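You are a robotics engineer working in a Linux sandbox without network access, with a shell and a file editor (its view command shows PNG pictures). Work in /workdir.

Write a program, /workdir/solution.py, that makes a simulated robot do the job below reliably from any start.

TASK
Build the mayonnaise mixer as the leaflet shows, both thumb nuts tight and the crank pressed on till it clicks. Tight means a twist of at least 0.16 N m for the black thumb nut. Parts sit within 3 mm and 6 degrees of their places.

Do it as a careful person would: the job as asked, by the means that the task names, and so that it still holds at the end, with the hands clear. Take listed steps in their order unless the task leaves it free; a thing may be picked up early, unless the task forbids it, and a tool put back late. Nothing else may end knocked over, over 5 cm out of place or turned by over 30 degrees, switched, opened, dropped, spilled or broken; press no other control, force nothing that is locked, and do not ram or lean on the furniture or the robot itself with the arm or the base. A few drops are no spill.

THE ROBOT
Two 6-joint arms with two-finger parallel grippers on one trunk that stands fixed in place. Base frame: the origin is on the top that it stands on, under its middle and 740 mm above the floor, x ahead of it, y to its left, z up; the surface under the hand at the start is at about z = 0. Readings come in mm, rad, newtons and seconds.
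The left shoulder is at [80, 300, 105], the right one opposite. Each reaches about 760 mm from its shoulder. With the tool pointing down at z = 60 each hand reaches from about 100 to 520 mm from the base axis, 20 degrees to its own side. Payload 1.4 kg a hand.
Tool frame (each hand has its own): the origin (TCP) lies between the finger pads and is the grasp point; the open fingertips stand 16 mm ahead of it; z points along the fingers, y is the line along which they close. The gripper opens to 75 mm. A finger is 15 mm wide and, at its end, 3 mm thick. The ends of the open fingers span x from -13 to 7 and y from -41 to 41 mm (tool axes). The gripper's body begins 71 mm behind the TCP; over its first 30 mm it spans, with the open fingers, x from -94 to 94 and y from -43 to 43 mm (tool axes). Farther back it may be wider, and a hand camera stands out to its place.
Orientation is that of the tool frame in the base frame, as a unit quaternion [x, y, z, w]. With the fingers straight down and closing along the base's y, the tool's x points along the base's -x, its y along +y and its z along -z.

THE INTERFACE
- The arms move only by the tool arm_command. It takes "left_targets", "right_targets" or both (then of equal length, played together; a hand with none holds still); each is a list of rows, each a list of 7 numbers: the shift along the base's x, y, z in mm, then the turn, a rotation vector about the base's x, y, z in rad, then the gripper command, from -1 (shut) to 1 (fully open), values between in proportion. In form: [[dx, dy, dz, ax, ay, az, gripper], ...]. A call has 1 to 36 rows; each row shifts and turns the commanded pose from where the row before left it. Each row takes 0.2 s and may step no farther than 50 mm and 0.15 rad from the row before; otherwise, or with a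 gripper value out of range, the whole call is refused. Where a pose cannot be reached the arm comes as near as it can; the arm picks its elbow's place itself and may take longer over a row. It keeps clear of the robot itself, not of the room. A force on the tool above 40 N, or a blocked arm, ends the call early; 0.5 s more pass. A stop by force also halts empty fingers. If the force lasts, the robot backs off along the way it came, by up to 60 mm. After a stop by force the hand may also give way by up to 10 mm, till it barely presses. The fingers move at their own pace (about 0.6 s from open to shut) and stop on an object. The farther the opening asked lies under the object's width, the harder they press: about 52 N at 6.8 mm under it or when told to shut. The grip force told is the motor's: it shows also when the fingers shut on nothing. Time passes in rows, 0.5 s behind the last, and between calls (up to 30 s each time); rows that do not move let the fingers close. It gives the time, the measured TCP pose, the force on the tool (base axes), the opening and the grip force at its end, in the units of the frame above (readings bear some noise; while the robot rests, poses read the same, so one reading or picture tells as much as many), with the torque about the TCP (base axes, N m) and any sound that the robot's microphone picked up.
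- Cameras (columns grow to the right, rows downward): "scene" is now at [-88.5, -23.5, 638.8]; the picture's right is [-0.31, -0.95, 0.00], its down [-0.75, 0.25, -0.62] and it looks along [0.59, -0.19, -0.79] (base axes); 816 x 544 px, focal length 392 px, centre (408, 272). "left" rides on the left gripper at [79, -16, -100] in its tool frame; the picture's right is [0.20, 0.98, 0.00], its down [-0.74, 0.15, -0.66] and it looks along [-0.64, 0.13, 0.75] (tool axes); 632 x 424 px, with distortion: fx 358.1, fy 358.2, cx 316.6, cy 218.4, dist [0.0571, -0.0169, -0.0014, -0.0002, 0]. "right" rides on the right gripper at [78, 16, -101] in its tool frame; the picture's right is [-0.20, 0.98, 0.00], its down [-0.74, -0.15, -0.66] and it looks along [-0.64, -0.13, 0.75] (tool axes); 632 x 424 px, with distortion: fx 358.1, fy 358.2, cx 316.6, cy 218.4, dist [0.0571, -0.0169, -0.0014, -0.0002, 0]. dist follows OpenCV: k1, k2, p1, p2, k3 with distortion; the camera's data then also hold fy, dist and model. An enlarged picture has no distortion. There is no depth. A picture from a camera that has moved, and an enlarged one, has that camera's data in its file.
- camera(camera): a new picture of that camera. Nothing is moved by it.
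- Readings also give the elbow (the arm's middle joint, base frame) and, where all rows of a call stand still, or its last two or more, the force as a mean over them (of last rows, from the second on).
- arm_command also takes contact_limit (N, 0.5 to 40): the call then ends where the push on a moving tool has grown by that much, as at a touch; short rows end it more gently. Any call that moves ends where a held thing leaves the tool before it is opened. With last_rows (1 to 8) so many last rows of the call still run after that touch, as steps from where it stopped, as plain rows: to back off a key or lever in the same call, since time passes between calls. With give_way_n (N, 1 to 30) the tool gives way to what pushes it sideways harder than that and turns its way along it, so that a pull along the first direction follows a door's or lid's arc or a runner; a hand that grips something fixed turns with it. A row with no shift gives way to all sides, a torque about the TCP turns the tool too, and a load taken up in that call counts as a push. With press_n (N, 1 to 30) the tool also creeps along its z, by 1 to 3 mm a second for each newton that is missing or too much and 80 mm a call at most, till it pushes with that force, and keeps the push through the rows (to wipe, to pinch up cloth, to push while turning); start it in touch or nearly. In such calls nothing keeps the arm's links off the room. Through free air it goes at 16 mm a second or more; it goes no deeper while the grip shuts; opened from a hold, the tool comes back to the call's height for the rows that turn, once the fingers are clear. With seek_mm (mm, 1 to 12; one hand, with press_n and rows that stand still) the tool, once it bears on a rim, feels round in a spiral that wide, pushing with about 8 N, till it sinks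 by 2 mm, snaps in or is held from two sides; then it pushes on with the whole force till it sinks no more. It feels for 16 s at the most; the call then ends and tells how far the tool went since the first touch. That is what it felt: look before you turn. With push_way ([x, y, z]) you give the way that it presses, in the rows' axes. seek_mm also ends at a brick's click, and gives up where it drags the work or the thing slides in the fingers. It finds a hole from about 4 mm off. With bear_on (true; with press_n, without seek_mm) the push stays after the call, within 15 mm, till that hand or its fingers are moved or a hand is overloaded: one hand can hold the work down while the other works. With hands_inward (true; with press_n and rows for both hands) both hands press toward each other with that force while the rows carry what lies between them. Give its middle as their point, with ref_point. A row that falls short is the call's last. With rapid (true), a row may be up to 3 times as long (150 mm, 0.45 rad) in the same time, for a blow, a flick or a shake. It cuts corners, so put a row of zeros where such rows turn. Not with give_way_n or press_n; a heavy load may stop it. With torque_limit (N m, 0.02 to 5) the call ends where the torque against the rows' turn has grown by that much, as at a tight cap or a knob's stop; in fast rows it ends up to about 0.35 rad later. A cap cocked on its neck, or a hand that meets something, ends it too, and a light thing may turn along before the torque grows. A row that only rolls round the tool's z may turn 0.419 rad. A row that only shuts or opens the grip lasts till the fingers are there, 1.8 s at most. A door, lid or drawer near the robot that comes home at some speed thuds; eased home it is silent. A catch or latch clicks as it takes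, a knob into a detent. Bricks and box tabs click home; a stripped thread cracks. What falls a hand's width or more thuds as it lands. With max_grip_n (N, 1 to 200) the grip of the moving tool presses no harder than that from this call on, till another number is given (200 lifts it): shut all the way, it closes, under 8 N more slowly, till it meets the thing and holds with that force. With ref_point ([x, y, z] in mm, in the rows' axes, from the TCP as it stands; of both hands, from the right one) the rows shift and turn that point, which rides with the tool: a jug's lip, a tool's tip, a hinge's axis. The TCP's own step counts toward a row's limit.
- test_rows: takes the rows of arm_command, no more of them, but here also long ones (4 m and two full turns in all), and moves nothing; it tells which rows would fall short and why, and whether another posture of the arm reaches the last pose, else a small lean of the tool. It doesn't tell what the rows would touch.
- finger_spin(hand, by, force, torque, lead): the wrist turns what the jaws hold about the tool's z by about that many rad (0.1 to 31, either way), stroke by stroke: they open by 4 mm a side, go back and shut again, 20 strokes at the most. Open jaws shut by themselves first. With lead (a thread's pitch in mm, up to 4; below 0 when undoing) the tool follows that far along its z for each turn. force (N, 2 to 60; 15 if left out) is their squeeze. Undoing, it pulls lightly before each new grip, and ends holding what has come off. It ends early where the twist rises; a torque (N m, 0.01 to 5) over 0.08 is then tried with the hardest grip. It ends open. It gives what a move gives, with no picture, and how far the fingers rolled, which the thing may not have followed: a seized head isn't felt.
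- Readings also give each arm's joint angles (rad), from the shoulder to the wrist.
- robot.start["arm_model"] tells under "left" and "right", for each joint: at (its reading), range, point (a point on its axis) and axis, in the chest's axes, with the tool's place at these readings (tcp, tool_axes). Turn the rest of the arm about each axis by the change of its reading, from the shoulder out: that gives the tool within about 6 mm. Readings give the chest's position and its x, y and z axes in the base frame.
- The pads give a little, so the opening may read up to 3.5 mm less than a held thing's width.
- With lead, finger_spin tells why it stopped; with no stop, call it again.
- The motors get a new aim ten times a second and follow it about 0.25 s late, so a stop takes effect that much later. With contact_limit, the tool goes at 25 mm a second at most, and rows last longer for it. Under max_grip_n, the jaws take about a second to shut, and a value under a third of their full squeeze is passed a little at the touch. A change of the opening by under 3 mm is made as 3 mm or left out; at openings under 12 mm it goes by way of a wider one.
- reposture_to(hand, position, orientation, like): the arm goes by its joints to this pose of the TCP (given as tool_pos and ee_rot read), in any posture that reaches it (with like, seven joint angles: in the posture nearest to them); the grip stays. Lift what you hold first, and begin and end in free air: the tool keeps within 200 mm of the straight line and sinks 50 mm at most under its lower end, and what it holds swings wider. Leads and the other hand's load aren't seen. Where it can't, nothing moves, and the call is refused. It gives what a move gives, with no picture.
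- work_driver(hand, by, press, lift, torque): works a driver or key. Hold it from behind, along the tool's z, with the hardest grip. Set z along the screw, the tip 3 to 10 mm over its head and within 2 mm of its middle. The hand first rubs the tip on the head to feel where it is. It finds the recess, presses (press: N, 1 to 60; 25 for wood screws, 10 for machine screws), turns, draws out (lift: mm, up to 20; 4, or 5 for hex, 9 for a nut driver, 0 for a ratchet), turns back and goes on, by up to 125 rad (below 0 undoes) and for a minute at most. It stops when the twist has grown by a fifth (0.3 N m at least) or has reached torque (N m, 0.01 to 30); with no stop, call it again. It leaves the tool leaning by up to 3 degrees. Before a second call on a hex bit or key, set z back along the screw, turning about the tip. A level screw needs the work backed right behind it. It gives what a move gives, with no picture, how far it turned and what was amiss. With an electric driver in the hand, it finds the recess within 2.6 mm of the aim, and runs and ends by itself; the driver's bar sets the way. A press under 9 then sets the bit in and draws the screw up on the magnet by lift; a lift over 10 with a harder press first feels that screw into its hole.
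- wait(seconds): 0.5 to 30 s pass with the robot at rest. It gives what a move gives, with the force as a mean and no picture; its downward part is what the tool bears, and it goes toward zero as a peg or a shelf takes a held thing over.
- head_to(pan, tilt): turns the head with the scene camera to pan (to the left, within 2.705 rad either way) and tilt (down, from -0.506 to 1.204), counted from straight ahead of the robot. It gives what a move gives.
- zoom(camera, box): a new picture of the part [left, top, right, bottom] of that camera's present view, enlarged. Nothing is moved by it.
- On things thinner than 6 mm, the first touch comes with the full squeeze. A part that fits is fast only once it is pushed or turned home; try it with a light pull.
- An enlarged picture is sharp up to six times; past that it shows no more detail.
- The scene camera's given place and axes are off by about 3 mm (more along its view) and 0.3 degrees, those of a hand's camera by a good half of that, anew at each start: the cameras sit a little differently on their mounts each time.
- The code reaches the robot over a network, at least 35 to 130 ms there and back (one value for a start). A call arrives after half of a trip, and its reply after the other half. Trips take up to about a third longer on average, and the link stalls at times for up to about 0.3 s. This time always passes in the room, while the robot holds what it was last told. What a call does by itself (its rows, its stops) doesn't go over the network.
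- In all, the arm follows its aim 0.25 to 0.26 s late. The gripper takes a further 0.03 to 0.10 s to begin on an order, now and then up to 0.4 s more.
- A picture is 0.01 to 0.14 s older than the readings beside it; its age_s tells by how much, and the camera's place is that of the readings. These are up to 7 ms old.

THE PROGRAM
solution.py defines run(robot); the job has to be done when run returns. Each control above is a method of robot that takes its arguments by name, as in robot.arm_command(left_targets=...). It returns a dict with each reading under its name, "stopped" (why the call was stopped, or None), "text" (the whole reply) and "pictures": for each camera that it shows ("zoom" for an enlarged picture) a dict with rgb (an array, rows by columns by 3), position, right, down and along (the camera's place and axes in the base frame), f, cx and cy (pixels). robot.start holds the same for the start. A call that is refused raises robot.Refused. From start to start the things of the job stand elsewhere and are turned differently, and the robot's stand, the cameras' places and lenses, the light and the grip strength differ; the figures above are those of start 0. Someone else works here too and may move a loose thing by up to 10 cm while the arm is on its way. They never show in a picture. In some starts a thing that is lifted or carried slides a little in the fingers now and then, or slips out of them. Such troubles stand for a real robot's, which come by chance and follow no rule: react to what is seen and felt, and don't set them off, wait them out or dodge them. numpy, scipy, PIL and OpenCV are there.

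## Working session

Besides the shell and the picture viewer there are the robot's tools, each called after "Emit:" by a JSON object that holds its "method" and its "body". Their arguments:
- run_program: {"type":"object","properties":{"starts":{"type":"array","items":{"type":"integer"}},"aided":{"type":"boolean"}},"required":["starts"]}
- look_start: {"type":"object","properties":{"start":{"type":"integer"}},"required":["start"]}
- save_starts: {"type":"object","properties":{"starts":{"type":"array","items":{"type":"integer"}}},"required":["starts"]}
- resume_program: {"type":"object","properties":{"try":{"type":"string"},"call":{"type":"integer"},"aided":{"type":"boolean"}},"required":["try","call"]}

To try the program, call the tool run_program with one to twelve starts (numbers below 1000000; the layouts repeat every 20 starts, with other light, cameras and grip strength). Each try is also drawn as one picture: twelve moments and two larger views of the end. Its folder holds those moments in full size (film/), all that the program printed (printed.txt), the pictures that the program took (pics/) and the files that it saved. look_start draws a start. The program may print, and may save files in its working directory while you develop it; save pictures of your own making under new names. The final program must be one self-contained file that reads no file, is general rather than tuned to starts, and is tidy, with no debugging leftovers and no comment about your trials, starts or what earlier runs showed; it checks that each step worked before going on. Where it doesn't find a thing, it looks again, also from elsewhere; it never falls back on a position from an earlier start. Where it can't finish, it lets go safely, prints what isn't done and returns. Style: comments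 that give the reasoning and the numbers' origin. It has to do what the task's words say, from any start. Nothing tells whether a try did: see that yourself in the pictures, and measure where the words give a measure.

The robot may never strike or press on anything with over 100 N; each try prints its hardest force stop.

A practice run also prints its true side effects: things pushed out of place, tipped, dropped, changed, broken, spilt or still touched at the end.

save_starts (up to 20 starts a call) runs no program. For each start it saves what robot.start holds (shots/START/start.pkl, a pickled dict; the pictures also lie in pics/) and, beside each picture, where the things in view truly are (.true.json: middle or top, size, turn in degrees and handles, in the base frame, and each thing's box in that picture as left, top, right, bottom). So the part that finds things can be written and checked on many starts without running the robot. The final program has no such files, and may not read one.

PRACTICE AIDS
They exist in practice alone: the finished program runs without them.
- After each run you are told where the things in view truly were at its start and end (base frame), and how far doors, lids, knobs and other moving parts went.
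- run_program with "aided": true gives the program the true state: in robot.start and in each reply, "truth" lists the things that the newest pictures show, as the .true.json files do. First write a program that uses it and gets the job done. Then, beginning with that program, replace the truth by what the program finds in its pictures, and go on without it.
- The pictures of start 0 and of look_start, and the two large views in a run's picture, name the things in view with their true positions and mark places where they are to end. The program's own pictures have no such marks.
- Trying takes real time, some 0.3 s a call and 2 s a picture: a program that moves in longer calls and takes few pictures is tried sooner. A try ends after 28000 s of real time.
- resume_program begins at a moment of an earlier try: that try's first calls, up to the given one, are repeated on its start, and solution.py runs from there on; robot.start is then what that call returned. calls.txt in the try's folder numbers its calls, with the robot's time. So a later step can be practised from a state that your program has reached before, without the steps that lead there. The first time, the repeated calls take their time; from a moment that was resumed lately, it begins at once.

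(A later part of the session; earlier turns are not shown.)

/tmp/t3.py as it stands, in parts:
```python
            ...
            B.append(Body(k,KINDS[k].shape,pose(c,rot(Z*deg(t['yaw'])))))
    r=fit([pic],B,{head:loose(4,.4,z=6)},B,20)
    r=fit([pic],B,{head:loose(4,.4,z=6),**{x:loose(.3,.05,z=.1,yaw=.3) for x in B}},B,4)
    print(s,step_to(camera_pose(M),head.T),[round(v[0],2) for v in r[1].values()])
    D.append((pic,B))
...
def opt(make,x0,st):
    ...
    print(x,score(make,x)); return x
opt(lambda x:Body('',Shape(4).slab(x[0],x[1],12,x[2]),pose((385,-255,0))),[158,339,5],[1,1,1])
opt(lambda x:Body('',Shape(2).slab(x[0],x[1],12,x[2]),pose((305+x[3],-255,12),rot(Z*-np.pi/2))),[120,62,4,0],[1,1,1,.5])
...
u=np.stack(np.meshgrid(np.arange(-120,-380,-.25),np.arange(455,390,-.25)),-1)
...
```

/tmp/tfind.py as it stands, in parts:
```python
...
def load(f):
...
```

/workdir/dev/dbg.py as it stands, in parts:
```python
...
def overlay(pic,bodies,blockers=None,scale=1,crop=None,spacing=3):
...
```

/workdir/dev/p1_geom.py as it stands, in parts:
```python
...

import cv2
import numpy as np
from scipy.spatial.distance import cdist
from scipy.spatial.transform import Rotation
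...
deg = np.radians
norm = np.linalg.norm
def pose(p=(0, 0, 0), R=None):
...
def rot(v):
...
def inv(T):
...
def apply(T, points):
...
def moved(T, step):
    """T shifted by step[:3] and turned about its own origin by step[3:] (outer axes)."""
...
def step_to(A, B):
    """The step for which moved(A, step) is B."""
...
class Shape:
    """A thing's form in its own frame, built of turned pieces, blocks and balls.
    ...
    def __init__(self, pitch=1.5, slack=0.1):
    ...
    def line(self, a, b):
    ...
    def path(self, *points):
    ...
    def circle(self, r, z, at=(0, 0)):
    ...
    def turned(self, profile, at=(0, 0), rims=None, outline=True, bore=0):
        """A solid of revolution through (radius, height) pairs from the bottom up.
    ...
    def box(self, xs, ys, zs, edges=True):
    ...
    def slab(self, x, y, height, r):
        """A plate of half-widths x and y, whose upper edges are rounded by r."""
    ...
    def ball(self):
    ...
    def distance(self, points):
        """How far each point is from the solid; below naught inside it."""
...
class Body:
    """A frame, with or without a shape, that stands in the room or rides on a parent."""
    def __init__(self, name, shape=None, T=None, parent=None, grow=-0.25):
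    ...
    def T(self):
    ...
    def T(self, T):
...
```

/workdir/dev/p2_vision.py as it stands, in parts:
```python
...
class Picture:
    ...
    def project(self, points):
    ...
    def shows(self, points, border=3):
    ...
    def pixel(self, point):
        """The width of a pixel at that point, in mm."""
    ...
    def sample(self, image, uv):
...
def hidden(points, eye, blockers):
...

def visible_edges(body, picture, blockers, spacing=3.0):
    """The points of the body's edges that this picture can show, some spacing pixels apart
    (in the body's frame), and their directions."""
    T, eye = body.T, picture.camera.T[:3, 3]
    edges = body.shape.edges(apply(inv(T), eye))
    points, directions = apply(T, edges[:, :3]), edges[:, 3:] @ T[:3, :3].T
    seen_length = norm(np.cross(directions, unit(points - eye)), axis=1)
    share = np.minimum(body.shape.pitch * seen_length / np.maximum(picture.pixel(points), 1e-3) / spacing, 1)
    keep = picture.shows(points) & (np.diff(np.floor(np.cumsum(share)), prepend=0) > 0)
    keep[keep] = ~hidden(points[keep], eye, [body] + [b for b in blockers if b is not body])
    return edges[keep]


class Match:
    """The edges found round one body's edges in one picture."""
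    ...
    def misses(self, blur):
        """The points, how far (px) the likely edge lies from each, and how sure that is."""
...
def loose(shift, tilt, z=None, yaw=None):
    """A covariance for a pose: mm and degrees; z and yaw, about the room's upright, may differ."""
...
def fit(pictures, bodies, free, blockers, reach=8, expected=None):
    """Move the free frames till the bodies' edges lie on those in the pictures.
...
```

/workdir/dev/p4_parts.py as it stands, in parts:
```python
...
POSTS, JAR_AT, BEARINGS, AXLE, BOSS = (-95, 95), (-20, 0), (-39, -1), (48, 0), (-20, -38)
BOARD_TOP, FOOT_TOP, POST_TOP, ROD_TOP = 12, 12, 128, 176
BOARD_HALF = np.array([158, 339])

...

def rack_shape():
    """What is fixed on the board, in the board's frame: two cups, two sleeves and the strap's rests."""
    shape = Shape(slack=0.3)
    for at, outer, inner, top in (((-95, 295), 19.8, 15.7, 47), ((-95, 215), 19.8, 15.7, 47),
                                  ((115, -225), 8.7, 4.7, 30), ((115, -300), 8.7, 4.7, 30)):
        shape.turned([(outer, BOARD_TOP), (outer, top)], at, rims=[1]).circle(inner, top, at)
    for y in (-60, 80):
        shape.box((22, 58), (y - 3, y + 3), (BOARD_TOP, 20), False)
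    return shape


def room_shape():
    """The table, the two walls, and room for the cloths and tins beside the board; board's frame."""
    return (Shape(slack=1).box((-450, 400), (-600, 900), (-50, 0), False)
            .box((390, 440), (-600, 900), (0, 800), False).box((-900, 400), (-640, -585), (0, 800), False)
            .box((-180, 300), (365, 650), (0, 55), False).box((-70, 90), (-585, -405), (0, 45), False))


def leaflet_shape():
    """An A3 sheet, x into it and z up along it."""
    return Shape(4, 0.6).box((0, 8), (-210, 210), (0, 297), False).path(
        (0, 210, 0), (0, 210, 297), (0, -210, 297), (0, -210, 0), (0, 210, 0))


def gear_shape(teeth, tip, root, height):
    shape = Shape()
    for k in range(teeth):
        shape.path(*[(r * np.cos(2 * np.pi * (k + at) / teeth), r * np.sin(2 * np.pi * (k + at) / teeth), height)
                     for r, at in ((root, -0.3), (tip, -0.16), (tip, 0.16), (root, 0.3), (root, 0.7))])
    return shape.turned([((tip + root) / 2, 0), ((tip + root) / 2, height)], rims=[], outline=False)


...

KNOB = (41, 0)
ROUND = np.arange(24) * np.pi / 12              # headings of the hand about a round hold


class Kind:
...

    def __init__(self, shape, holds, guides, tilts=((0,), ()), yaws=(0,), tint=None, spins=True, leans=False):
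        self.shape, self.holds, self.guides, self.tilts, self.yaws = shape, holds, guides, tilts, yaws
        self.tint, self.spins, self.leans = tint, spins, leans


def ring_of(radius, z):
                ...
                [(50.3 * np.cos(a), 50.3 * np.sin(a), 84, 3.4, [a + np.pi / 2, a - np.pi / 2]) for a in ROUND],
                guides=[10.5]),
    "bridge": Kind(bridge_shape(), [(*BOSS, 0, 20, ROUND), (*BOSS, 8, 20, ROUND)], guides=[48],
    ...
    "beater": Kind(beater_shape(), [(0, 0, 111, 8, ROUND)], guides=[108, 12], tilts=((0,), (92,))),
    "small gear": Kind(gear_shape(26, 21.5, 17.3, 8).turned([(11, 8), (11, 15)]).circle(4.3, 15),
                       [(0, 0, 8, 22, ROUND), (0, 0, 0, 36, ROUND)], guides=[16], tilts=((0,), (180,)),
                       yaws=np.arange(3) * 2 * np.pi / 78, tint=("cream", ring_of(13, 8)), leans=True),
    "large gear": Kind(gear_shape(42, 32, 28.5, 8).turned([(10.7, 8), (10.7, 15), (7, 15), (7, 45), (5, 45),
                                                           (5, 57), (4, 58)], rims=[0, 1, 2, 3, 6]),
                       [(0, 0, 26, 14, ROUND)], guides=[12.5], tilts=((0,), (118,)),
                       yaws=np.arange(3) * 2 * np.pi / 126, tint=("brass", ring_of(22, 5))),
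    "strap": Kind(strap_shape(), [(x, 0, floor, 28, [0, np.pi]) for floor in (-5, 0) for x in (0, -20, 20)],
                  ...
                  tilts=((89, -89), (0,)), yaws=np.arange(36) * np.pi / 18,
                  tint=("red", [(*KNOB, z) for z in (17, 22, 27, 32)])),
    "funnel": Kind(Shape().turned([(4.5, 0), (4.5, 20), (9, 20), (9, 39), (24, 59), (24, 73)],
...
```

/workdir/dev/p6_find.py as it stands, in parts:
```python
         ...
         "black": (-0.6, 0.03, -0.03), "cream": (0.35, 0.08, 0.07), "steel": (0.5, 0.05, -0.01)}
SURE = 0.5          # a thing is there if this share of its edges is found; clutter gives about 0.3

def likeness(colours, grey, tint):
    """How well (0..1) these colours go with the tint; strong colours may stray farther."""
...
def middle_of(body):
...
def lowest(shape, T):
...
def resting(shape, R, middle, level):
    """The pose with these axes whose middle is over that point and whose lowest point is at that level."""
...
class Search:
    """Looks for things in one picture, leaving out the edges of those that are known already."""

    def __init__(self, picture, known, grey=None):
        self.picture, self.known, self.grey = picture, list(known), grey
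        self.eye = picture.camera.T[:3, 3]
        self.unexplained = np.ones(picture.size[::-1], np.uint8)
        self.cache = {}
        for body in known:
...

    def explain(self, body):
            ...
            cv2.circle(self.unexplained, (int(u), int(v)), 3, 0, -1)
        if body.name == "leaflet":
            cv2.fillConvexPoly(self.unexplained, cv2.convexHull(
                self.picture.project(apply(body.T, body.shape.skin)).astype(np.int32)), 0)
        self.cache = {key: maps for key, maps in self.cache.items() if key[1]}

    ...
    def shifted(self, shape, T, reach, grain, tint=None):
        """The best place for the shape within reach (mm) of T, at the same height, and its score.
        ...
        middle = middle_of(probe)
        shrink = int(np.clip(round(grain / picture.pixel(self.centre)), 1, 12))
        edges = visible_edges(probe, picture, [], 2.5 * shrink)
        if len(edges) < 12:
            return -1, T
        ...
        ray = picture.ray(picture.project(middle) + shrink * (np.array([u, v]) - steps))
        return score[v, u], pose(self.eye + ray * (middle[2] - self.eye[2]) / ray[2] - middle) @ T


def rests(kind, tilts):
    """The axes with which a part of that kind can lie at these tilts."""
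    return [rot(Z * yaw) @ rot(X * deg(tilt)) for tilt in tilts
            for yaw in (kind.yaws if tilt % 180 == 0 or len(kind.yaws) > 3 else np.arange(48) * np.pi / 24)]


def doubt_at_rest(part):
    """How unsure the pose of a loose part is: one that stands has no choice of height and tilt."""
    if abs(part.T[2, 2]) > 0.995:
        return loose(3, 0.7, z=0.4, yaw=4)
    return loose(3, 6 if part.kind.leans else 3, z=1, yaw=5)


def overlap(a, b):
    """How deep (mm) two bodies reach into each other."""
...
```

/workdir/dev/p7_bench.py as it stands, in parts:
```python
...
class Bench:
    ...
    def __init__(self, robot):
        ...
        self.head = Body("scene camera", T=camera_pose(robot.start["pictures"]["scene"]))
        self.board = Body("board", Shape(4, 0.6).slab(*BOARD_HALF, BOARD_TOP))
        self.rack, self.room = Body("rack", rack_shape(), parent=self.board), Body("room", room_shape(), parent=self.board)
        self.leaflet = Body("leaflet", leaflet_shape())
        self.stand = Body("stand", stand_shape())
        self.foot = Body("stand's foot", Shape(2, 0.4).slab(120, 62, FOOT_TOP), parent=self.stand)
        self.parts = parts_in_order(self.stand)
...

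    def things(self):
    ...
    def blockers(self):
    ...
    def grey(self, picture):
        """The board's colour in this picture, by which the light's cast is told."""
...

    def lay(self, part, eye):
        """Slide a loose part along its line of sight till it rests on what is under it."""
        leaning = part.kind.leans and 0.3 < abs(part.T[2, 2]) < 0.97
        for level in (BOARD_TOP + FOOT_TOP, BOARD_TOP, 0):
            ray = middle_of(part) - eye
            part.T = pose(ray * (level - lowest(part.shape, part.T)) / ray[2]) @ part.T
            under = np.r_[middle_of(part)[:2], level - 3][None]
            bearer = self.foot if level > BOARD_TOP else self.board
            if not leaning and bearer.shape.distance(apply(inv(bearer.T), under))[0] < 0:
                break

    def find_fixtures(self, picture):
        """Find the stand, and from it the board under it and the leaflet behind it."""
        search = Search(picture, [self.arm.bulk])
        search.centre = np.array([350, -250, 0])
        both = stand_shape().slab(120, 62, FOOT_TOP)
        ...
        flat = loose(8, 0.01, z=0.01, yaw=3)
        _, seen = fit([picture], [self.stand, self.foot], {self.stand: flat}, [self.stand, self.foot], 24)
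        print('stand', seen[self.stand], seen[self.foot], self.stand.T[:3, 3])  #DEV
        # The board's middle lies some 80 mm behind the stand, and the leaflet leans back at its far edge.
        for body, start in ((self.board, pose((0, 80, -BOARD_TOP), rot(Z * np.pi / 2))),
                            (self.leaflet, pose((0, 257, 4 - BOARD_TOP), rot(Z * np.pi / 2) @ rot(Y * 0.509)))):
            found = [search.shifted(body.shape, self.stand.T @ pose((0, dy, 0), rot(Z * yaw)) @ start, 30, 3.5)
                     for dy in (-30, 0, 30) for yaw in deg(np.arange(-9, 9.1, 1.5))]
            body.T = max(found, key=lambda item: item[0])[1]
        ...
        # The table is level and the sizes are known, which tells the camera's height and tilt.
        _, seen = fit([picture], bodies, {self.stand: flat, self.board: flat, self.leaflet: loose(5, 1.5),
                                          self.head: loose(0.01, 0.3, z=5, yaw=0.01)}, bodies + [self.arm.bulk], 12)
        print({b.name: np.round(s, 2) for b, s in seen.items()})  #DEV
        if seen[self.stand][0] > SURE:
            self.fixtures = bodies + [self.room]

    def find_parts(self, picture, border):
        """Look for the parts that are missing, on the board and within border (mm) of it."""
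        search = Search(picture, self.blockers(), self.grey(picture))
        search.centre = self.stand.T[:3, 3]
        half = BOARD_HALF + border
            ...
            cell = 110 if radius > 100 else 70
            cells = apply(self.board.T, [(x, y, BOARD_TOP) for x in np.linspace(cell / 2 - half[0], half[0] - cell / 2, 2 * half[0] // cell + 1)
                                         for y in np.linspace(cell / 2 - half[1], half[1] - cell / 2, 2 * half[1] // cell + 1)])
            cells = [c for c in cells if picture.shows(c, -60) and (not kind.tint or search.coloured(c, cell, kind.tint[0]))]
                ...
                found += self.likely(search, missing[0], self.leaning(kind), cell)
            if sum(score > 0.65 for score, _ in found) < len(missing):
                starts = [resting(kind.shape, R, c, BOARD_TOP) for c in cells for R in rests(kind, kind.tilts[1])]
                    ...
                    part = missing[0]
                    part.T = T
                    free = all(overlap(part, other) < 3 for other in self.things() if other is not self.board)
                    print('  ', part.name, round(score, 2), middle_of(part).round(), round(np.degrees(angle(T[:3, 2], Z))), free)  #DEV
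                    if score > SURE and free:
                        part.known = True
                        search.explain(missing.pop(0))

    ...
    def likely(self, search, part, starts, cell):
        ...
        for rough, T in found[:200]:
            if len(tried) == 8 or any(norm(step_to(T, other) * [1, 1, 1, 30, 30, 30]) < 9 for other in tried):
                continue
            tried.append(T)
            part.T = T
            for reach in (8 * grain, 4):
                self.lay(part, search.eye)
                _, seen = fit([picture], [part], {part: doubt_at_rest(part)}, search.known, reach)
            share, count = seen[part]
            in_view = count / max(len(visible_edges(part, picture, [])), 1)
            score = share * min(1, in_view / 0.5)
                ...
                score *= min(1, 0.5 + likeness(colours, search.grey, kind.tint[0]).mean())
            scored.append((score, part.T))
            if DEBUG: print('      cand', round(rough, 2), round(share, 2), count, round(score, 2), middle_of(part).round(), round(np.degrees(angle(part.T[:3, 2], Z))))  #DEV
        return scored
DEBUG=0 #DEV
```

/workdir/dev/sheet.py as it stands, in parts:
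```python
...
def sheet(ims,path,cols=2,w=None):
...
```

View /tmp/s.jpg

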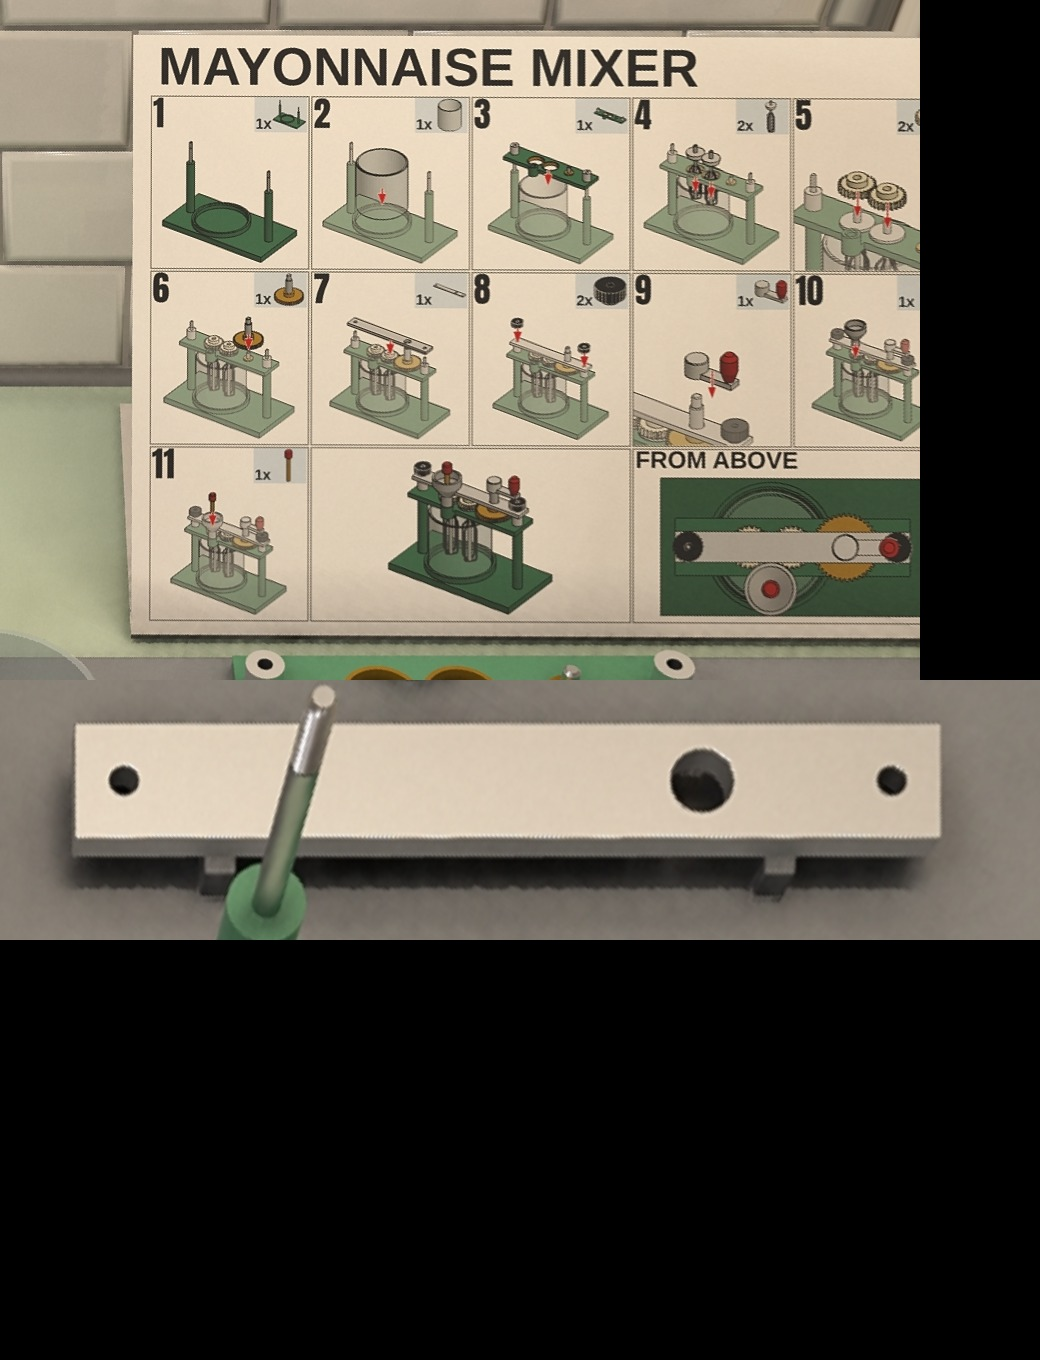

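```bash
cd /workdir; python3 - <<'E'
p='/workdir/dev/p2_vision.py'; s=open(p).read()
s=s.replace("def visible_edges(body, picture, blockers, spacing=3.0):","def visible_edges(body, picture, blockers, spacing=3.0, border=3):")
s=s.replace("keep = picture.shows(points) & (np.diff","keep = picture.shows(points, border) & (np.diff")
open(p,'w').write(s)
p='/workdir/dev/p4_parts.py'; s=open(p).read()
s=s.replace("BOARD_HALF = np.array([158, 339])","BOARD_HALF = np.array([160.5, 340.5])")
a=s.index("def rack_shape"); b=s.index("def room_shape")
s=s[:a]+'''def rack_shape():
    """The two cups and the two sleeves that are fixed on the board, in the board's frame."""
    shape = Shape(slack=0.3)
    for at, outer, inner, top in (((-95, 295), 19.8, 15.7, 46.6), ((-95, 215), 19.8, 15.7, 46.6),
                                  ((115, -225), 8.4, 4.6, 30), ((115, -300), 8.4, 4.6, 30)):
        shape.turned([(outer, BOARD_TOP), (outer, top)], at, rims=[1], bore=inner).circle(inner, top, at)
    return shape


def rests_shape():
    """The two bars on the board that the strap lies on."""
    return (Shape().box((22, 58), (-63.5, -56.5), (BOARD_TOP, REST_TOP), False)
            .box((22, 58), (76.5, 83.5), (BOARD_TOP, REST_TOP), False))


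'''+s[b:]
s=s.replace("BOARD_TOP, FOOT_TOP, POST_TOP, ROD_TOP = 12, 12, 128, 176","BOARD_TOP, REST_TOP = 12, 20                    # above the table\nFOOT_TOP, POST_TOP, ROD_TOP = 12, 128, 176      # above the stand's underside")
a=s.index("def leaflet_shape"); b=s.index("def gear_shape")
s=s[:a]+'''def leaflet_shape():
    """A sheet of 420 by 300 mm, x into it and z up along it, with the lines that frame its steps."""
    shape = Shape(4, 0.6).box((0, 8), (-210, 210), (0, 300), False).path((0, 210, 0), (0, 210, 300), (0, -210, 300), (0, -210, 0))
    for z in (7.5, 95, 183, 270):
        shape.line((0, -201, z), (0, 201, z))
    for y in np.linspace(-201, 201, 6):
        shape.line((0, y, 95), (0, y, 270))
    return shape


'''+s[b:]
s=s.replace("gear_shape(26,","gear_shape(25,").replace("gear_shape(42,","gear_shape(40,").replace("np.pi / 78","np.pi / 75").replace("np.pi / 126","np.pi / 120")
open(p,'w').write(s)
p='/workdir/dev/p6_find.py'; s=open(p).read()
s=s.replace("import cv2","import cv2")
s=s.replace("""    def __init__(self, picture, known, grey=None):
        self.picture, self.known, self.grey = picture, list(known), grey
        self.eye = picture.camera.T[:3, 3]
""","""    def __init__(self, picture, known, centre, grey=None):
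        self.picture, self.known, self.grey = picture, list(known), grey
        self.eye, self.pixel = picture.camera.T[:3, 3], max(picture.pixel(centre), 0.1)
""")
s=s.replace("round(grain / picture.pixel(self.centre))","round(grain / self.pixel)")
s=s.replace("edges = visible_edges(probe, picture, [], 2.5 * shrink)","edges = visible_edges(probe, picture, [], 2.5 * shrink, -np.inf)")
s=s.replace("""        if body.name == "leaflet":
            cv2.fillConvexPoly(self.unexplained, cv2.convexHull(
                self.picture.project(apply(body.T, body.shape.skin)).astype(np.int32)), 0)
""","")
s=s.replace("""        return score[v, u], pose(self.eye + ray * (middle[2] - self.eye[2]) / ray[2] - middle) @ T
""","""        return score[v, u], pose(self.eye + ray * (middle[2] - self.eye[2]) / ray[2] - middle) @ T

    def support(self, body, tint):
        \"\"\"The share of the body's edges that are in the picture and belong to nothing else. It is taken
        in the direction where it is worst, as one long line would match half of any thin thing.\"\"\"
        match = Match(body, self.picture, self.known, 3)
        if len(match.edges) < 12:
            return 0
        fresh = self.picture.sample(self.unexplained, match.uv) > 0
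        normals, sure = match.normals[fresh], match.misses(0.8)[2][fresh]
        share = eigvalsh((normals.T * sure) @ normals, normals.T @ normals + 2 * np.eye(2))[0]
        in_view = fresh.sum() / len(visible_edges(body, self.picture, [], border=-np.inf))
        colour = 1 if not tint else likeness(self.picture.sample(
            self.picture.log, self.picture.project(apply(body.T, tint[1]))), self.grey, tint[0]).mean()
        return share * min(1, 2 * in_view) * min(1, 0.5 + colour)
""")
open(p,'w').write(s)
p='/workdir/dev/p1_geom.py'; s=open(p).read()
s=s.replace("from scipy.spatial.distance","from scipy.linalg import eigvalsh\nfrom scipy.spatial.distance")
open(p,'w').write(s)
p='/workdir/dev/p7_bench.py'; s=open(p).read()
s=s.replace("slab(*BOARD_HALF, BOARD_TOP))","slab(*BOARD_HALF, BOARD_TOP, 5))").replace("slab(120, 62, FOOT_TOP)","slab(120, 62, FOOT_TOP, 2)")
s=s.replace("""        self.rack, self.room = Body("rack", rack_shape(), parent=self.board), Body("room", room_shape(), parent=self.board)
""","""        self.rack, self.rests, self.room = (Body(name, shape, parent=self.board) for name, shape in (
            ("rack", rack_shape()), ("strap's rests", rests_shape()), ("room", room_shape())))
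""")
a=s.index("    def lay("); b=s.index("    def find_fixtures")
s=s[:a]+'''    def lay(self, part, eye):
        """Slide a loose part along its line of sight till it rests on what is under it."""
        leaning = part.kind.leans and 0.3 < abs(part.T[2, 2]) < 0.97
        for bearer, level in ((self.foot, BOARD_TOP + FOOT_TOP), (self.rests, REST_TOP), (self.board, BOARD_TOP), (None, 0)):
            ray = middle_of(part) - eye
            part.T = pose(ray * (level - lowest(part.shape, part.T)) / ray[2]) @ part.T
            # Only a long part reaches from one rest to the other; the others bear what has its middle on them.
            if bearer is self.rests:
                borne = part.shape.ball()[1] > 70 and overlap(Body("", part.shape, pose(-2 * Z) @ part.T), bearer) > 1
            else:
                borne = bearer and bearer.shape.distance(apply(inv(bearer.T), [[*middle_of(part)[:2], level - 5]]))[0] < 0
            if borne and not leaning:
                break

'''+s[b:]
s=s.replace("""Search(picture, [self.arm.bulk])
        search.centre = np.array([350, -250, 0])""","Search(picture, [self.arm.bulk], np.array([350, -250, 0]))")
s=s.replace("""Search(picture, self.blockers(), self.grey(picture))
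        search.centre = self.stand.T[:3, 3]""","Search(picture, self.blockers(), self.stand.T[:3, 3], self.grey(picture))")
s=s.replace("""            found = [search.shifted(body.shape, self.stand.T @ pose((0, dy, 0), rot(Z * yaw)) @ start, 30, 3.5)
                     for dy in (-30, 0, 30) for yaw in deg(np.arange(-9, 9.1, 1.5))]""","""            found = [search.shifted(body.shape, self.stand.T @ pose((dx, dy, 0)) @ moved(start, np.r_[0, 0, 0, Z * yaw]), 25, 2.5)
                     for dx in (-80, -40, 0, 40, 80) for dy in (-40, 0, 40) for yaw in deg(np.arange(-6, 6.1, 1.5))]""")
s=s.replace("self.fixtures = bodies + [self.room]","self.fixtures = bodies + [self.rests, self.room]")
s=s.replace("2 * half[0] // cell + 1","int(2 * half[0] / cell) + 1").replace("2 * half[1] // cell + 1","int(2 * half[1] / cell) + 1")
a=s.index("                _, seen = fit([picture], [part]"); b=s.index("            scored.append")
s=s[:a]+"""                fit([picture], [part], {part: doubt_at_rest(part)}, search.known, reach)
            score = search.support(part, kind.tint)
"""+s[b:]
s=s.replace("round(share, 2), count, ","")
s=s.replace("""            if len(tried) == 8 or any(norm(step_to(T, other) * [1, 1, 1, 30, 30, 30]) < 9 for other in tried):
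                continue
            tried.append(T)
            part.T = T
""","""            part.T = T
            if len(tried) == 8 or any(norm(step_to(T, other) * [1, 1, 1, 30, 30, 30]) < 9 for other in tried) \\
                    or hidden(apply(T, kind.shape.skin), search.eye, search.known).mean() > 0.8:
                continue
            tried.append(T)
""")
s=s.replace("                    print('  ', part.name","                    if DEBUG or score > .35: print('  ', part.name")
open(p,'w').write(s)
E
python3 /tmp/tfind.py 'runs/008_start*/survey.pkl' 0
```

```text
runs/008_start0/survey.pkl
stand (np.float64(0.5599911691246214), 962) (np.float64(0.34132611466715995), 157) [ 299.865 -249.757   12.   ]
{'stand': array([  0.69, 954.  ]), "stand's foot": array([  0.45, 156.  ]), 'board': array([  0.39, 291.  ]), 'rack': array([  0.7, 521. ]), 'leaflet': array([  0.7, 923. ])}
[ 385.561 -253.591   -0.   ] [ 305.949 -253.255   12.   ] [ 558.405 -252.816    5.838] [-88.5   -23.5   644.755] 1.3337750434875488
   bridge 0.72 [ 498. -243.   27.] 1 True
   strap 0.7 [ 424. -243.   24.] 1 True
   jar 0.48 [424. -21.  65.] 1 True
   left beater 0.69 [291.  41.  75.] 0 True
   right beater 0.4 [ 563. -339.   21.] 95 False
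   funnel 0.76 [ 384. -546.   48.] 0 True
   large gear 0.55 [ 395. -429.   41.] 0 True
   drip pin 0.65 [ 499. -477.   50.] 0 True
   crank 0.63 [ 516. -404.   23.] 89 True
   left small gear 0.69 [ 180. -376.    8.] 0 True
   left thumb nut 0.65 [ 446. -514.   20.] 0 True
   right thumb nut 0.47 [ 441. -509.   26.] 85 False
   right thumb nut 0.47 [ 441. -510.   26.] 94 False
   right thumb nut 0.44 [ 440. -510.   26.] 89 False
   right thumb nut 0.42 [ 440. -510.   26.] 90 False
24.801846027374268
runs/008_start1/survey.pkl
stand (np.float64(0.6149527666964467), 960) (np.float64(0.6320398808225892), 156) [ 303.912 -257.514   12.   ]
{'stand': array([  0.71, 961.  ]), "stand's foot": array([  0.27, 156.  ]), 'board': array([  0.5, 289. ]), 'rack': array([  0.68, 521.  ]), 'leaflet': array([  0.76, 923.  ])}
[ 380.365 -257.366    0.001] [ 301.225 -256.923   12.   ] [ 563.933 -271.194    1.548] [-87.1   -26.4   641.721] 1.2988717555999756
   bridge 0.71 [ 492. -246.   27.] 1 True
   strap 0.71 [ 419. -246.   24.] 1 True
   jar 0.43 [523.  29.  65.] 1 True
   jar 0.43 [523.  29.  65.] 1 True
   left beater 0.66 [407. -97.  75.] 0 True
   right beater 0.65 [364.   3.  75.] 0 True
   funnel 0.7 [ 441. -522.   48.] 0 True
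   large gear 0.6 [ 345. -440.   41.] 0 True
   drip pin 0.68 [ 494. -480.   50.] 0 True
   crank 0.63 [ 429. -422.   23.] 89 True
   left small gear 0.65 [ 266. -416.   20.] 0 True
   right small gear 0.35 [ 554. -331.   19.] 48 True
   left thumb nut 0.66 [ 326. -520.   20.] 0 True
   right thumb nut 0.38 [ 434. -515.   20.] 0 True
20.454811096191406
runs/008_start12/survey.pkl
stand (np.float64(0.5445700489200506), 964) (np.float64(0.32561978040751904), 156) [ 300.72 -251.46   12.  ]
{'stand': array([  0.58, 955.  ]), "stand's foot": array([  0.48, 157.  ]), 'board': array([  0.21, 292.  ]), 'rack': array([  0.66, 521.  ]), 'leaflet': array([  0.65, 923.  ])}
[ 386.773 -255.416   -0.   ] [ 302.875 -253.063   12.   ] [ 558.582 -254.093    4.077] [-87.6   -22.4   642.458] 1.3257670402526855
   bridge 0.63 [ 496. -230.   27.] 1 True
   strap 0.65 [ 423. -244.   24.] 1 True
   jar 0.38 [487.  14.  65.] 1 True
   left beater 0.66 [294.  -6.  75.] 0 True
   right beater 0.64 [360. -76.  75.] 0 True
   funnel 0.64 [ 497. -551.   48.] 0 True
   large gear 0.54 [ 365. -482.   41.] 0 True
   drip pin 0.6 [ 497. -476.   50.] 0 True
   crank 0.61 [ 422. -388.   23.] 87 True
   left small gear 0.65 [ 270. -413.   20.] 0 True
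   right small gear 0.6 [ 281. -514.   20.] 0 True
   left thumb nut 0.52 [ 216. -401.   16.] 59 True
   right thumb nut 0.39 [ 211. -401.   13.] 22 False
   right thumb nut 0.38 [277.  42.  20.] 0 True
   right thumb nut 0.36 [ 215. -402.    8.] 0 False
30.85960292816162
runs/008_start2/survey.pkl
stand (np.float64(0.7382121982953133), 960) (np.float64(0.23109680464032933), 156) [ 299.791 -259.638   12.   ]
{'stand': array([  0.74, 957.  ]), "stand's foot": array([  0.2, 155. ]), 'board': array([  0.24, 290.  ]), 'rack': array([  0.61, 519.  ]), 'leaflet': array([  0.74, 923.  ])}
[ 377.898 -260.887    0.001] [ 298.895 -259.347   12.   ] [ 557.739 -294.588    2.686] [-80.7   -25.5   653.664] 1.1593527793884277
   bridge 0.66 [ 489. -250.   27.] 1 True
   strap 0.67 [ 416. -249.   24.] 1 True
   jar 0.39 [462.  28.  65.] 0 True
   left beater 0.72 [285. -45.  76.] 0 True
   right beater 0.67 [335.  29.  75.] 0 True
   funnel 0.69 [ 435. -541.   48.] 0 True
   large gear 0.57 [ 347. -465.   41.] 0 True
   drip pin 0.64 [ 489. -483.   50.] 0 True
   crank 0.5 [ 478. -419.   23.] 90 True
   left small gear 0.66 [ 191. -401.    8.] 0 True
   left thumb nut 0.71 [ 414. -401.   20.] 0 True
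   right thumb nut 0.6 [ 268. -502.   20.] 0 True
18.7431960105896
runs/008_start3/survey.pkl
stand (np.float64(0.6466331960980006), 957) (np.float64(0.46464900553032984), 215) [ 302.133 -248.779   12.   ]
{'stand': array([  0.74, 959.  ]), "stand's foot": array([  0.39, 215.  ]), 'board': array([  0.39, 286.  ]), 'rack': array([  0.58, 520.  ]), 'leaflet': array([  0.76, 923.  ])}
[ 377.634 -249.884    0.001] [ 299.244 -248.744   12.   ] [ 560.758 -176.594    0.32 ] [-90.    -41.7   646.989] 1.2068955898284912
   bridge 0.65 [ 490. -238.   26.] 1 True
   strap 0.65 [ 416. -238.   25.] 1 True
   left beater 0.69 [283.  44.  76.] 1 True
   right beater 0.59 [476. -90.  75.] 0 True
   funnel 0.69 [ 428. -508.   48.] 0 True
   large gear 0.54 [ 489. -401.   41.] 0 True
   drip pin 0.64 [ 492. -470.   50.] 0 True
   crank 0.6 [ 332. -480.   23.] 88 True
   left small gear 0.64 [ 265. -437.   20.] 0 True
   right small gear 0.61 [ 187. -399.    8.] 0 True
   left thumb nut 0.64 [ 403. -442.   20.] 0 True
25.249599933624268
runs/008_start5/survey.pkl
stand (np.float64(0.5901243749938413), 953) (np.float64(0.7140885242680992), 216) [ 306.025 -254.556   12.   ]
{'stand': array([  0.73, 955.  ]), "stand's foot": array([  0.42, 215.  ]), 'board': array([  0.28, 283.  ]), 'rack': array([  0.64, 520.  ]), 'leaflet': array([  0.74, 913.  ])}
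[ 382.322 -254.548    0.   ] [ 302.635 -254.141   12.   ] [ 564.302 -301.44     1.14 ] [-94.    -47.5   646.744] 1.1975774765014648
   bridge 0.7 [ 494. -244.   27.] 1 True
   strap 0.7 [ 421. -244.   24.] 1 True
   jar 0.52 [398. -22.  65.] 1 True
   left beater 0.71 [288. -39.  76.] 0 True
   right beater 0.7 [288.  40.  76.] 1 True
   funnel 0.75 [ 408. -561.   48.] 0 True
   large gear 0.61 [ 337. -418.   41.] 0 True
   drip pin 0.65 [ 495. -478.   50.] 0 True
   crank 0.63 [ 440. -444.   22.] 90 True
   left thumb nut 0.36 [ 390. -577.   15.] 49 True
19.76936960220337
runs/008_start7/survey.pkl
stand (np.float64(0.6975974309135916), 962) (np.float64(0.20763414488750181), 157) [ 303.446 -254.673   12.   ]
{'stand': array([  0.72, 961.  ]), "stand's foot": array([  0.18, 156.  ]), 'board': array([  0.2, 295. ]), 'rack': array([  0.73, 519.  ]), 'leaflet': array([  0.73, 923.  ])}
[ 382.059 -253.459    0.001] [ 302.594 -253.102   12.   ] [ 558.545 -244.167    2.736] [-77.3   -18.8   656.574] 1.2061550617218018
   bridge 0.68 [ 493. -242.   27.] 1 True
   strap 0.7 [ 420. -242.   24.] 1 True
   jar 0.42 [450.   1.  65.] 1 True
   left beater 0.7 [347. -84.  75.] 0 True
   right beater 0.66 [347. -16.  75.] 0 True
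   funnel 0.75 [ 510. -535.   48.] 0 True
   large gear 0.57 [ 346. -457.   41.] 0 True
   drip pin 0.67 [ 495. -476.   50.] 0 True
   crank 0.49 [ 441. -489.   22.] 90 True
   crank 0.43 [ 434. -481.   31.] 0 True
   crank 0.39 [ 441. -488.   23.] 90 True
   left thumb nut 0.69 [ 507. -428.   20.] 0 True
   right thumb nut 0.68 [ 506. -428.   21.] 2 True
14.478998899459839
runs/008_start9/survey.pkl
stand (np.float64(0.5343768392746914), 972) (np.float64(0.4618524419293742), 156) [ 254.25  -254.929   12.   ]
{'stand': array([  0.67, 973.  ]), "stand's foot": array([  0.37, 156.  ]), 'board': array([  0.21, 278.  ]), 'rack': array([  0.72, 523.  ]), 'leaflet': array([  0.74, 923.  ])}
[ 332.68  -253.859   -0.001] [ 252.87  -253.212   12.   ] [ 519.041 -234.192    1.278] [-84.5   -28.3   643.013] 1.0843281745910645
   bridge 0.71 [ 445. -243.   27.] 1 True
   strap 0.71 [ 371. -243.   24.] 1 True
   jar 0.42 [422.  18.  65.] 1 True
   left beater 0.69 [349. -97.  75.] 0 True
   right beater 0.68 [273. -12.  75.] 0 True
   funnel 0.73 [ 450. -391.   48.] 0 True
   large gear 0.61 [ 297. -437.   41.] 0 True
   drip pin 0.67 [ 446. -477.   50.] 0 True
   crank 0.52 [ 379. -473.   22.] 90 True
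   left thumb nut 0.66 [ 376. -548.   20.] 0 True
   right thumb nut 0.59 [ 375. -547.   21.] 4 True
17.676565408706665
```

```bash
cd /workdir; python3 - <<'E'
p='/workdir/dev/p7_bench.py'; s=open(p).read()
s=s.replace("Shape(4, 0.6).slab(*BOARD","Shape(4, 0.3).slab(*BOARD")
a=s.index("        _, seen = fit([picture], bodies, {self.stand: flat, self.board"); b=s.index("        print({b.name")
s=s[:a]+"""        for reach in (32, 10):
            _, seen = fit([picture], bodies, {self.stand: flat, self.board: flat, self.leaflet: loose(5, 1.5),
                                              self.head: loose(0.01, 0.3, z=6, yaw=0.01)}, bodies + [self.arm.bulk], reach)
"""+s[b:]
s=s.replace("        print('stand', seen[self.stand], seen[self.foot], self.stand.T[:3, 3])  #DEV\n","").replace("_, seen = fit([picture], [self.stand, self.foot]","fit([picture], [self.stand, self.foot]")
s=s.replace("""                    free = all(overlap(part, other) < 3 for other in self.things() if other is not self.board)
""","""                    score = search.support(part)        # anew, as its twin may have taken those edges
                    free = all(overlap(part, other) < 3 for other in self.things() if other is not self.board)
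""")
s=s.replace("search.support(part, kind.tint)","search.support(part)").replace("score > 0.65 for","score > 0.85 for").replace("score > .35","score > .55")
s=s.replace("if seen[self.stand][0] > SURE:","if seen[self.stand][0] > SURE * PLAIN:")
open(p,'w').write(s)
p='/workdir/dev/p6_find.py'; s=open(p).read()
s=s.replace("def support(self, body, tint):","def support(self, body):")
s=s.replace("""        colour = 1 if not tint""","""        tint = body.kind.tint
        colour = 1 if not tint""")
s=s.replace("return share * min(1, 2 * in_view)","return share / body.kind.plain * min(1, 2 * in_view)")
s=s.replace("SURE = 0.5          # a thing is there if this share of its edges is found; clutter gives about 0.3","SURE = 0.68         # a thing is there if it shows this much of what it should; clutter gives up to 0.6")
open(p,'w').write(s)
p='/workdir/dev/p4_parts.py'; s=open(p).read()
s=s.replace("tint=None, spins=True, leans=False):","tint=None, plain=PLAIN,\n                 spins=True, leans=False):").replace("self.tint, self.spins, self.leans = tint, spins, leans","self.tint, self.plain, self.spins, self.leans = tint, plain, spins, leans")
s=s.replace("KNOB = (41, 0)\n","KNOB = (41, 0)\nPLAIN = 0.66                                    # the share of a thing's edges that a picture shows, as a rule\n")
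s=s.replace("                guides=[10.5]),","                guides=[10.5], plain=0.45),").replace('tint=("brass", ring_of(22, 5))),','tint=("brass", ring_of(22, 5)), plain=0.58),').replace("for z in (17, 22, 27, 32)])),","for z in (17, 22, 27, 32)]), plain=0.58),")
open(p,'w').write(s)
E
python3 /tmp/tfind.py 'runs/008_start0/survey.pkl' 1 | awk '/jar/{f=1} /funnel/{f=0} f||/stand|^\[/'; python3 /tmp/tfind.py 'runs/008_start[127]*/survey.pkl' 0 | grep -v '^   '
```

```text
{'stand': array([  0.66, 953.  ]), "stand's foot": array([  0.53, 156.  ]), 'board': array([  0.67, 290.  ]), 'rack': array([  0.71, 521.  ]), 'leaflet': array([  0.74, 923.  ])}
[ 386.446 -253.615   -0.   ] [ 307.166 -253.582   12.   ] [ 560.106 -253.435    6.924] [-88.5   -23.5   645.587] 1.2859833240509033
   jar 1.21 [426. -21.  65.] 1 True
      cand 0.42 1.05 [293.  42.  76.] 0
      cand 0.35 0.18 [ 134. -321.   64.] 0
      cand 0.3 0.29 [ 358. -438.   75.] 1
      cand 0.29 0.34 [233. -35.  64.] 0
      cand 0.26 0.38 [ 587. -301.   64.] 1
      cand 0.22 0.23 [ 315. -353.   88.] 0
      cand 0.22 0.25 [ 299. -354.   88.] 1
      cand 0.21 0.39 [228.  32.  76.] 1
      cand 0.36 0.0 [ 345. -214.   45.] 93
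      cand 0.33 0.27 [ 239. -314.   32.] 95
      cand 0.33 0.34 [ 467. -544.   31.] 92
      cand 0.32 0.28 [ 241. -173.   30.] 89
      cand 0.31 0.63 [ 560. -336.   23.] 94
      cand 0.31 0.32 [ 463. -546.   31.] 91
      cand 0.31 0.35 [ 404. -480.   31.] 92
      cand 0.3 0.34 [ 405. -477.   32.] 93
   left beater 1.05 [293.  42.  76.] 0 True
   right beater 0.63 [ 560. -336.   23.] 94 False
   right beater 0.38 [228.  32.  76.] 1 True
   right beater 0.38 [ 587. -301.   64.] 1 False
   right beater 0.35 [ 404. -480.   31.] 92 True
   right beater 0.34 [ 467. -544.   31.] 92 True
   right beater 0.34 [233. -35.  64.] 0 True
   right beater 0.34 [ 405. -477.   32.] 93 True
   right beater 0.32 [ 463. -546.   31.] 91 True
   right beater 0.29 [ 358. -438.   75.] 1 True
   right beater 0.28 [ 241. -173.   30.] 89 False
   right beater 0.27 [ 239. -314.   32.] 95 False
   right beater 0.25 [ 299. -354.   88.] 1 False
   right beater 0.23 [ 315. -353.   88.] 0 False
   right beater 0.18 [ 134. -321.   64.] 0 True
   right beater 0.0 [ 345. -214.   45.] 93 True
      cand 0.41 1.14 [ 385. -547.   48.] 0
      cand 0.26 0.39 [249. -34.  49.] 0
      cand 0.24 0.21 [ 149. -341.   37.] 0
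      cand 0.23 0.32 [ 349. -383.   49.] 0
      cand 0.2 0.4 [ 581. -358.   37.] 1
      cand 0.2 0.26 [ 390. -466.   49.] 0
      cand 0.19 0.35 [251.  37.  49.] 0
      cand 0.19 0.32 [ 233. -146.   49.] 1
runs/008_start1/survey.pkl
{'stand': array([  0.65, 959.  ]), "stand's foot": array([  0.59, 156.  ]), 'board': array([  0.67, 289.  ]), 'rack': array([  0.73, 521.  ]), 'leaflet': array([  0.77, 923.  ])}
[ 381.879 -257.624    0.   ] [ 302.528 -257.722   12.   ] [ 564.163 -271.631    3.572] [-87.1   -26.4   643.228] 1.1634979248046875
15.62544584274292
runs/008_start12/survey.pkl
{'stand': array([  0.63, 950.  ]), "stand's foot": array([  0.6, 156. ]), 'board': array([  0.71, 292.  ]), 'rack': array([  0.72, 520.  ]), 'leaflet': array([  0.72, 923.  ])}
[ 388.976 -256.639   -0.   ] [ 309.588 -256.733   12.   ] [ 561.353 -256.035    7.951] [-87.6  -22.4  645.38] 1.2710022926330566
15.885991334915161
runs/008_start2/survey.pkl
{'stand': array([  0.63, 957.  ]), "stand's foot": array([  0.58, 156.  ]), 'board': array([  0.72, 290.  ]), 'rack': array([  0.67, 519.  ]), 'leaflet': array([  0.73, 923.  ])}
[ 381.462 -261.074    0.001] [ 302.187 -260.542   12.   ] [ 559.916 -295.037    6.513] [-80.7   -25.5   655.714] 1.1795039176940918
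11.823425769805908
runs/008_start7/survey.pkl
{'stand': array([  0.64, 959.  ]), "stand's foot": array([  0.59, 155.  ]), 'board': array([  0.77, 296.  ]), 'rack': array([  0.75, 519.  ]), 'leaflet': array([  0.73, 923.  ])}
[ 384.792 -253.502    0.   ] [ 305.564 -253.714   12.   ] [ 560.487 -244.026    5.957] [-77.3   -18.8   657.899] 1.1932239532470703
12.072593450546265
```

```bash
cd /workdir; cat > /tmp/t4.py <<'E'
import sys; sys.path.insert(0,'/tmp')
from tfind import *
S,b,pic=load('runs/008_start0/survey.pkl'); b.find_fixtures(pic)
P={p.name:p for p in b.parts}; P['left beater'].T=pose((293,42,12)); P['left beater'].known=True
p=P['right beater']; s=Search(pic,b.blockers(),b.stand.T[:3,3],b.grey(pic))
for g in (2.4,1.5,1):
    F=sorted((s.shifted(p.shape,resting(p.shape,R,np.array([368,41,0]),12),20,g) for R in rests(p.kind,[92])),key=lambda i:-i[0])
    print([round(float(f[0]),2) for f in F[:5]],F[0][1][:3,2:].T)
p.T=F[0][1]; ims=[]; u=pic.project(np.array([368,41,20.])); cr=(u[0]-170,u[1]-110,u[0]+150,u[1]+110)
ims.append(overlay(pic,[p],b.blockers(),2.5,cr))
for r in (16,4): fit([pic],[p],{p:loose(3,4,z=3,yaw=5)},b.blockers(),r)
print(s.support(p),p.T,middle_of(p),lowest(p.shape,p.T)); ims.append(overlay(pic,[p],b.blockers(),2.5,cr)); sheet(ims,'/tmp/s.jpg',2)
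E
python3 /tmp/t4.py; python3 - <<'E'
s=open('/tmp/t3.py').read(); s=s[:s.index("opt(lambda x:Body('',Shape(4).slab")]
s=s.replace("    r=fit([pic],B,{head:loose(4,.4,z=6)},B,20)","    B+=[Body('b',Shape(4,.3).slab(160.5,340.5,12,5),pose((385,-255,0))),Body('r',rack_shape(),pose((385,-255,0)))]\n    r=fit([pic],B,{head:loose(4,.4,z=6)},B,20)").replace("print('   ',","(lambda *a:0)(").replace("    print(s,step","    (lambda *a:0)(s,step")
s+='''
def post(x,which):
    S=Shape()
    for X_ in(-x[0],x[0]):
        if which==0: S.turned([(x[1],12),(x[1],x[2])],(X_,0),[1])
        else: S.turned([(x[1],135),(x[1],x[2]-1),(x[1]-1,x[2])],(X_,0),[2])
    return Body('',S,pose((305+x[3],-255+x[4],12),rot(Z*-np.pi/2)))
opt(lambda x:post(x,0),[95,8,128,0,0],[.5,.3,1,.3,.3])
opt(lambda x:post(x,1),[95,3,176,0,0],[.5,.3,1,.3,.3])
opt(lambda x:Body('',Shape().turned([(x[0],12),(x[0],x[1])],(x[2],x[4]),rims=[1],bore=53).circle(x[3],x[1],(x[2],x[4])),pose((305,-255,12),rot(Z*-np.pi/2))),[58.3,22.5,-20,54.3,0],[.5,.5,.5,.5,.3])
'''
open('/tmp/t5.py','w').write(s)
E
python3 /tmp/t5.py
```

```text
{'stand': array([  0.66, 953.  ]), "stand's foot": array([  0.53, 156.  ]), 'board': array([  0.67, 290.  ]), 'rack': array([  0.71, 521.  ]), 'leaflet': array([  0.74, 923.  ])}
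[0.21, 0.21, 0.2, 0.2, 0.19] [[  0.259   0.965  -0.035]
 [361.129 -26.258  34.363]]
[0.24, 0.22, 0.21, 0.19, 0.19] [[  0.707   0.707  -0.035]
 [323.548  -2.59   34.363]]
[0.25, 0.22, 0.2, 0.19, 0.18] [[  0.707   0.707  -0.035]
 [322.321  -2.856  34.363]]
0.805222032388506 [[ -0.735  -0.005   0.678 323.513]
 [  0.678  -0.005   0.735  -4.173]
 [ -0.      1.      0.007  32.625]
 [  0.      0.      0.      1.   ]] [366.565  42.502  33.063] 14.870647476560514
[ 95.142   7.819 127.476   0.322  -0.525] -0.8160895090302848
[ 95.179   2.939 175.671   0.337  -0.692] -0.6786525449217246
[ 59.065  23.36  -19.566  54.971   0.259] -0.8602945472312605
```

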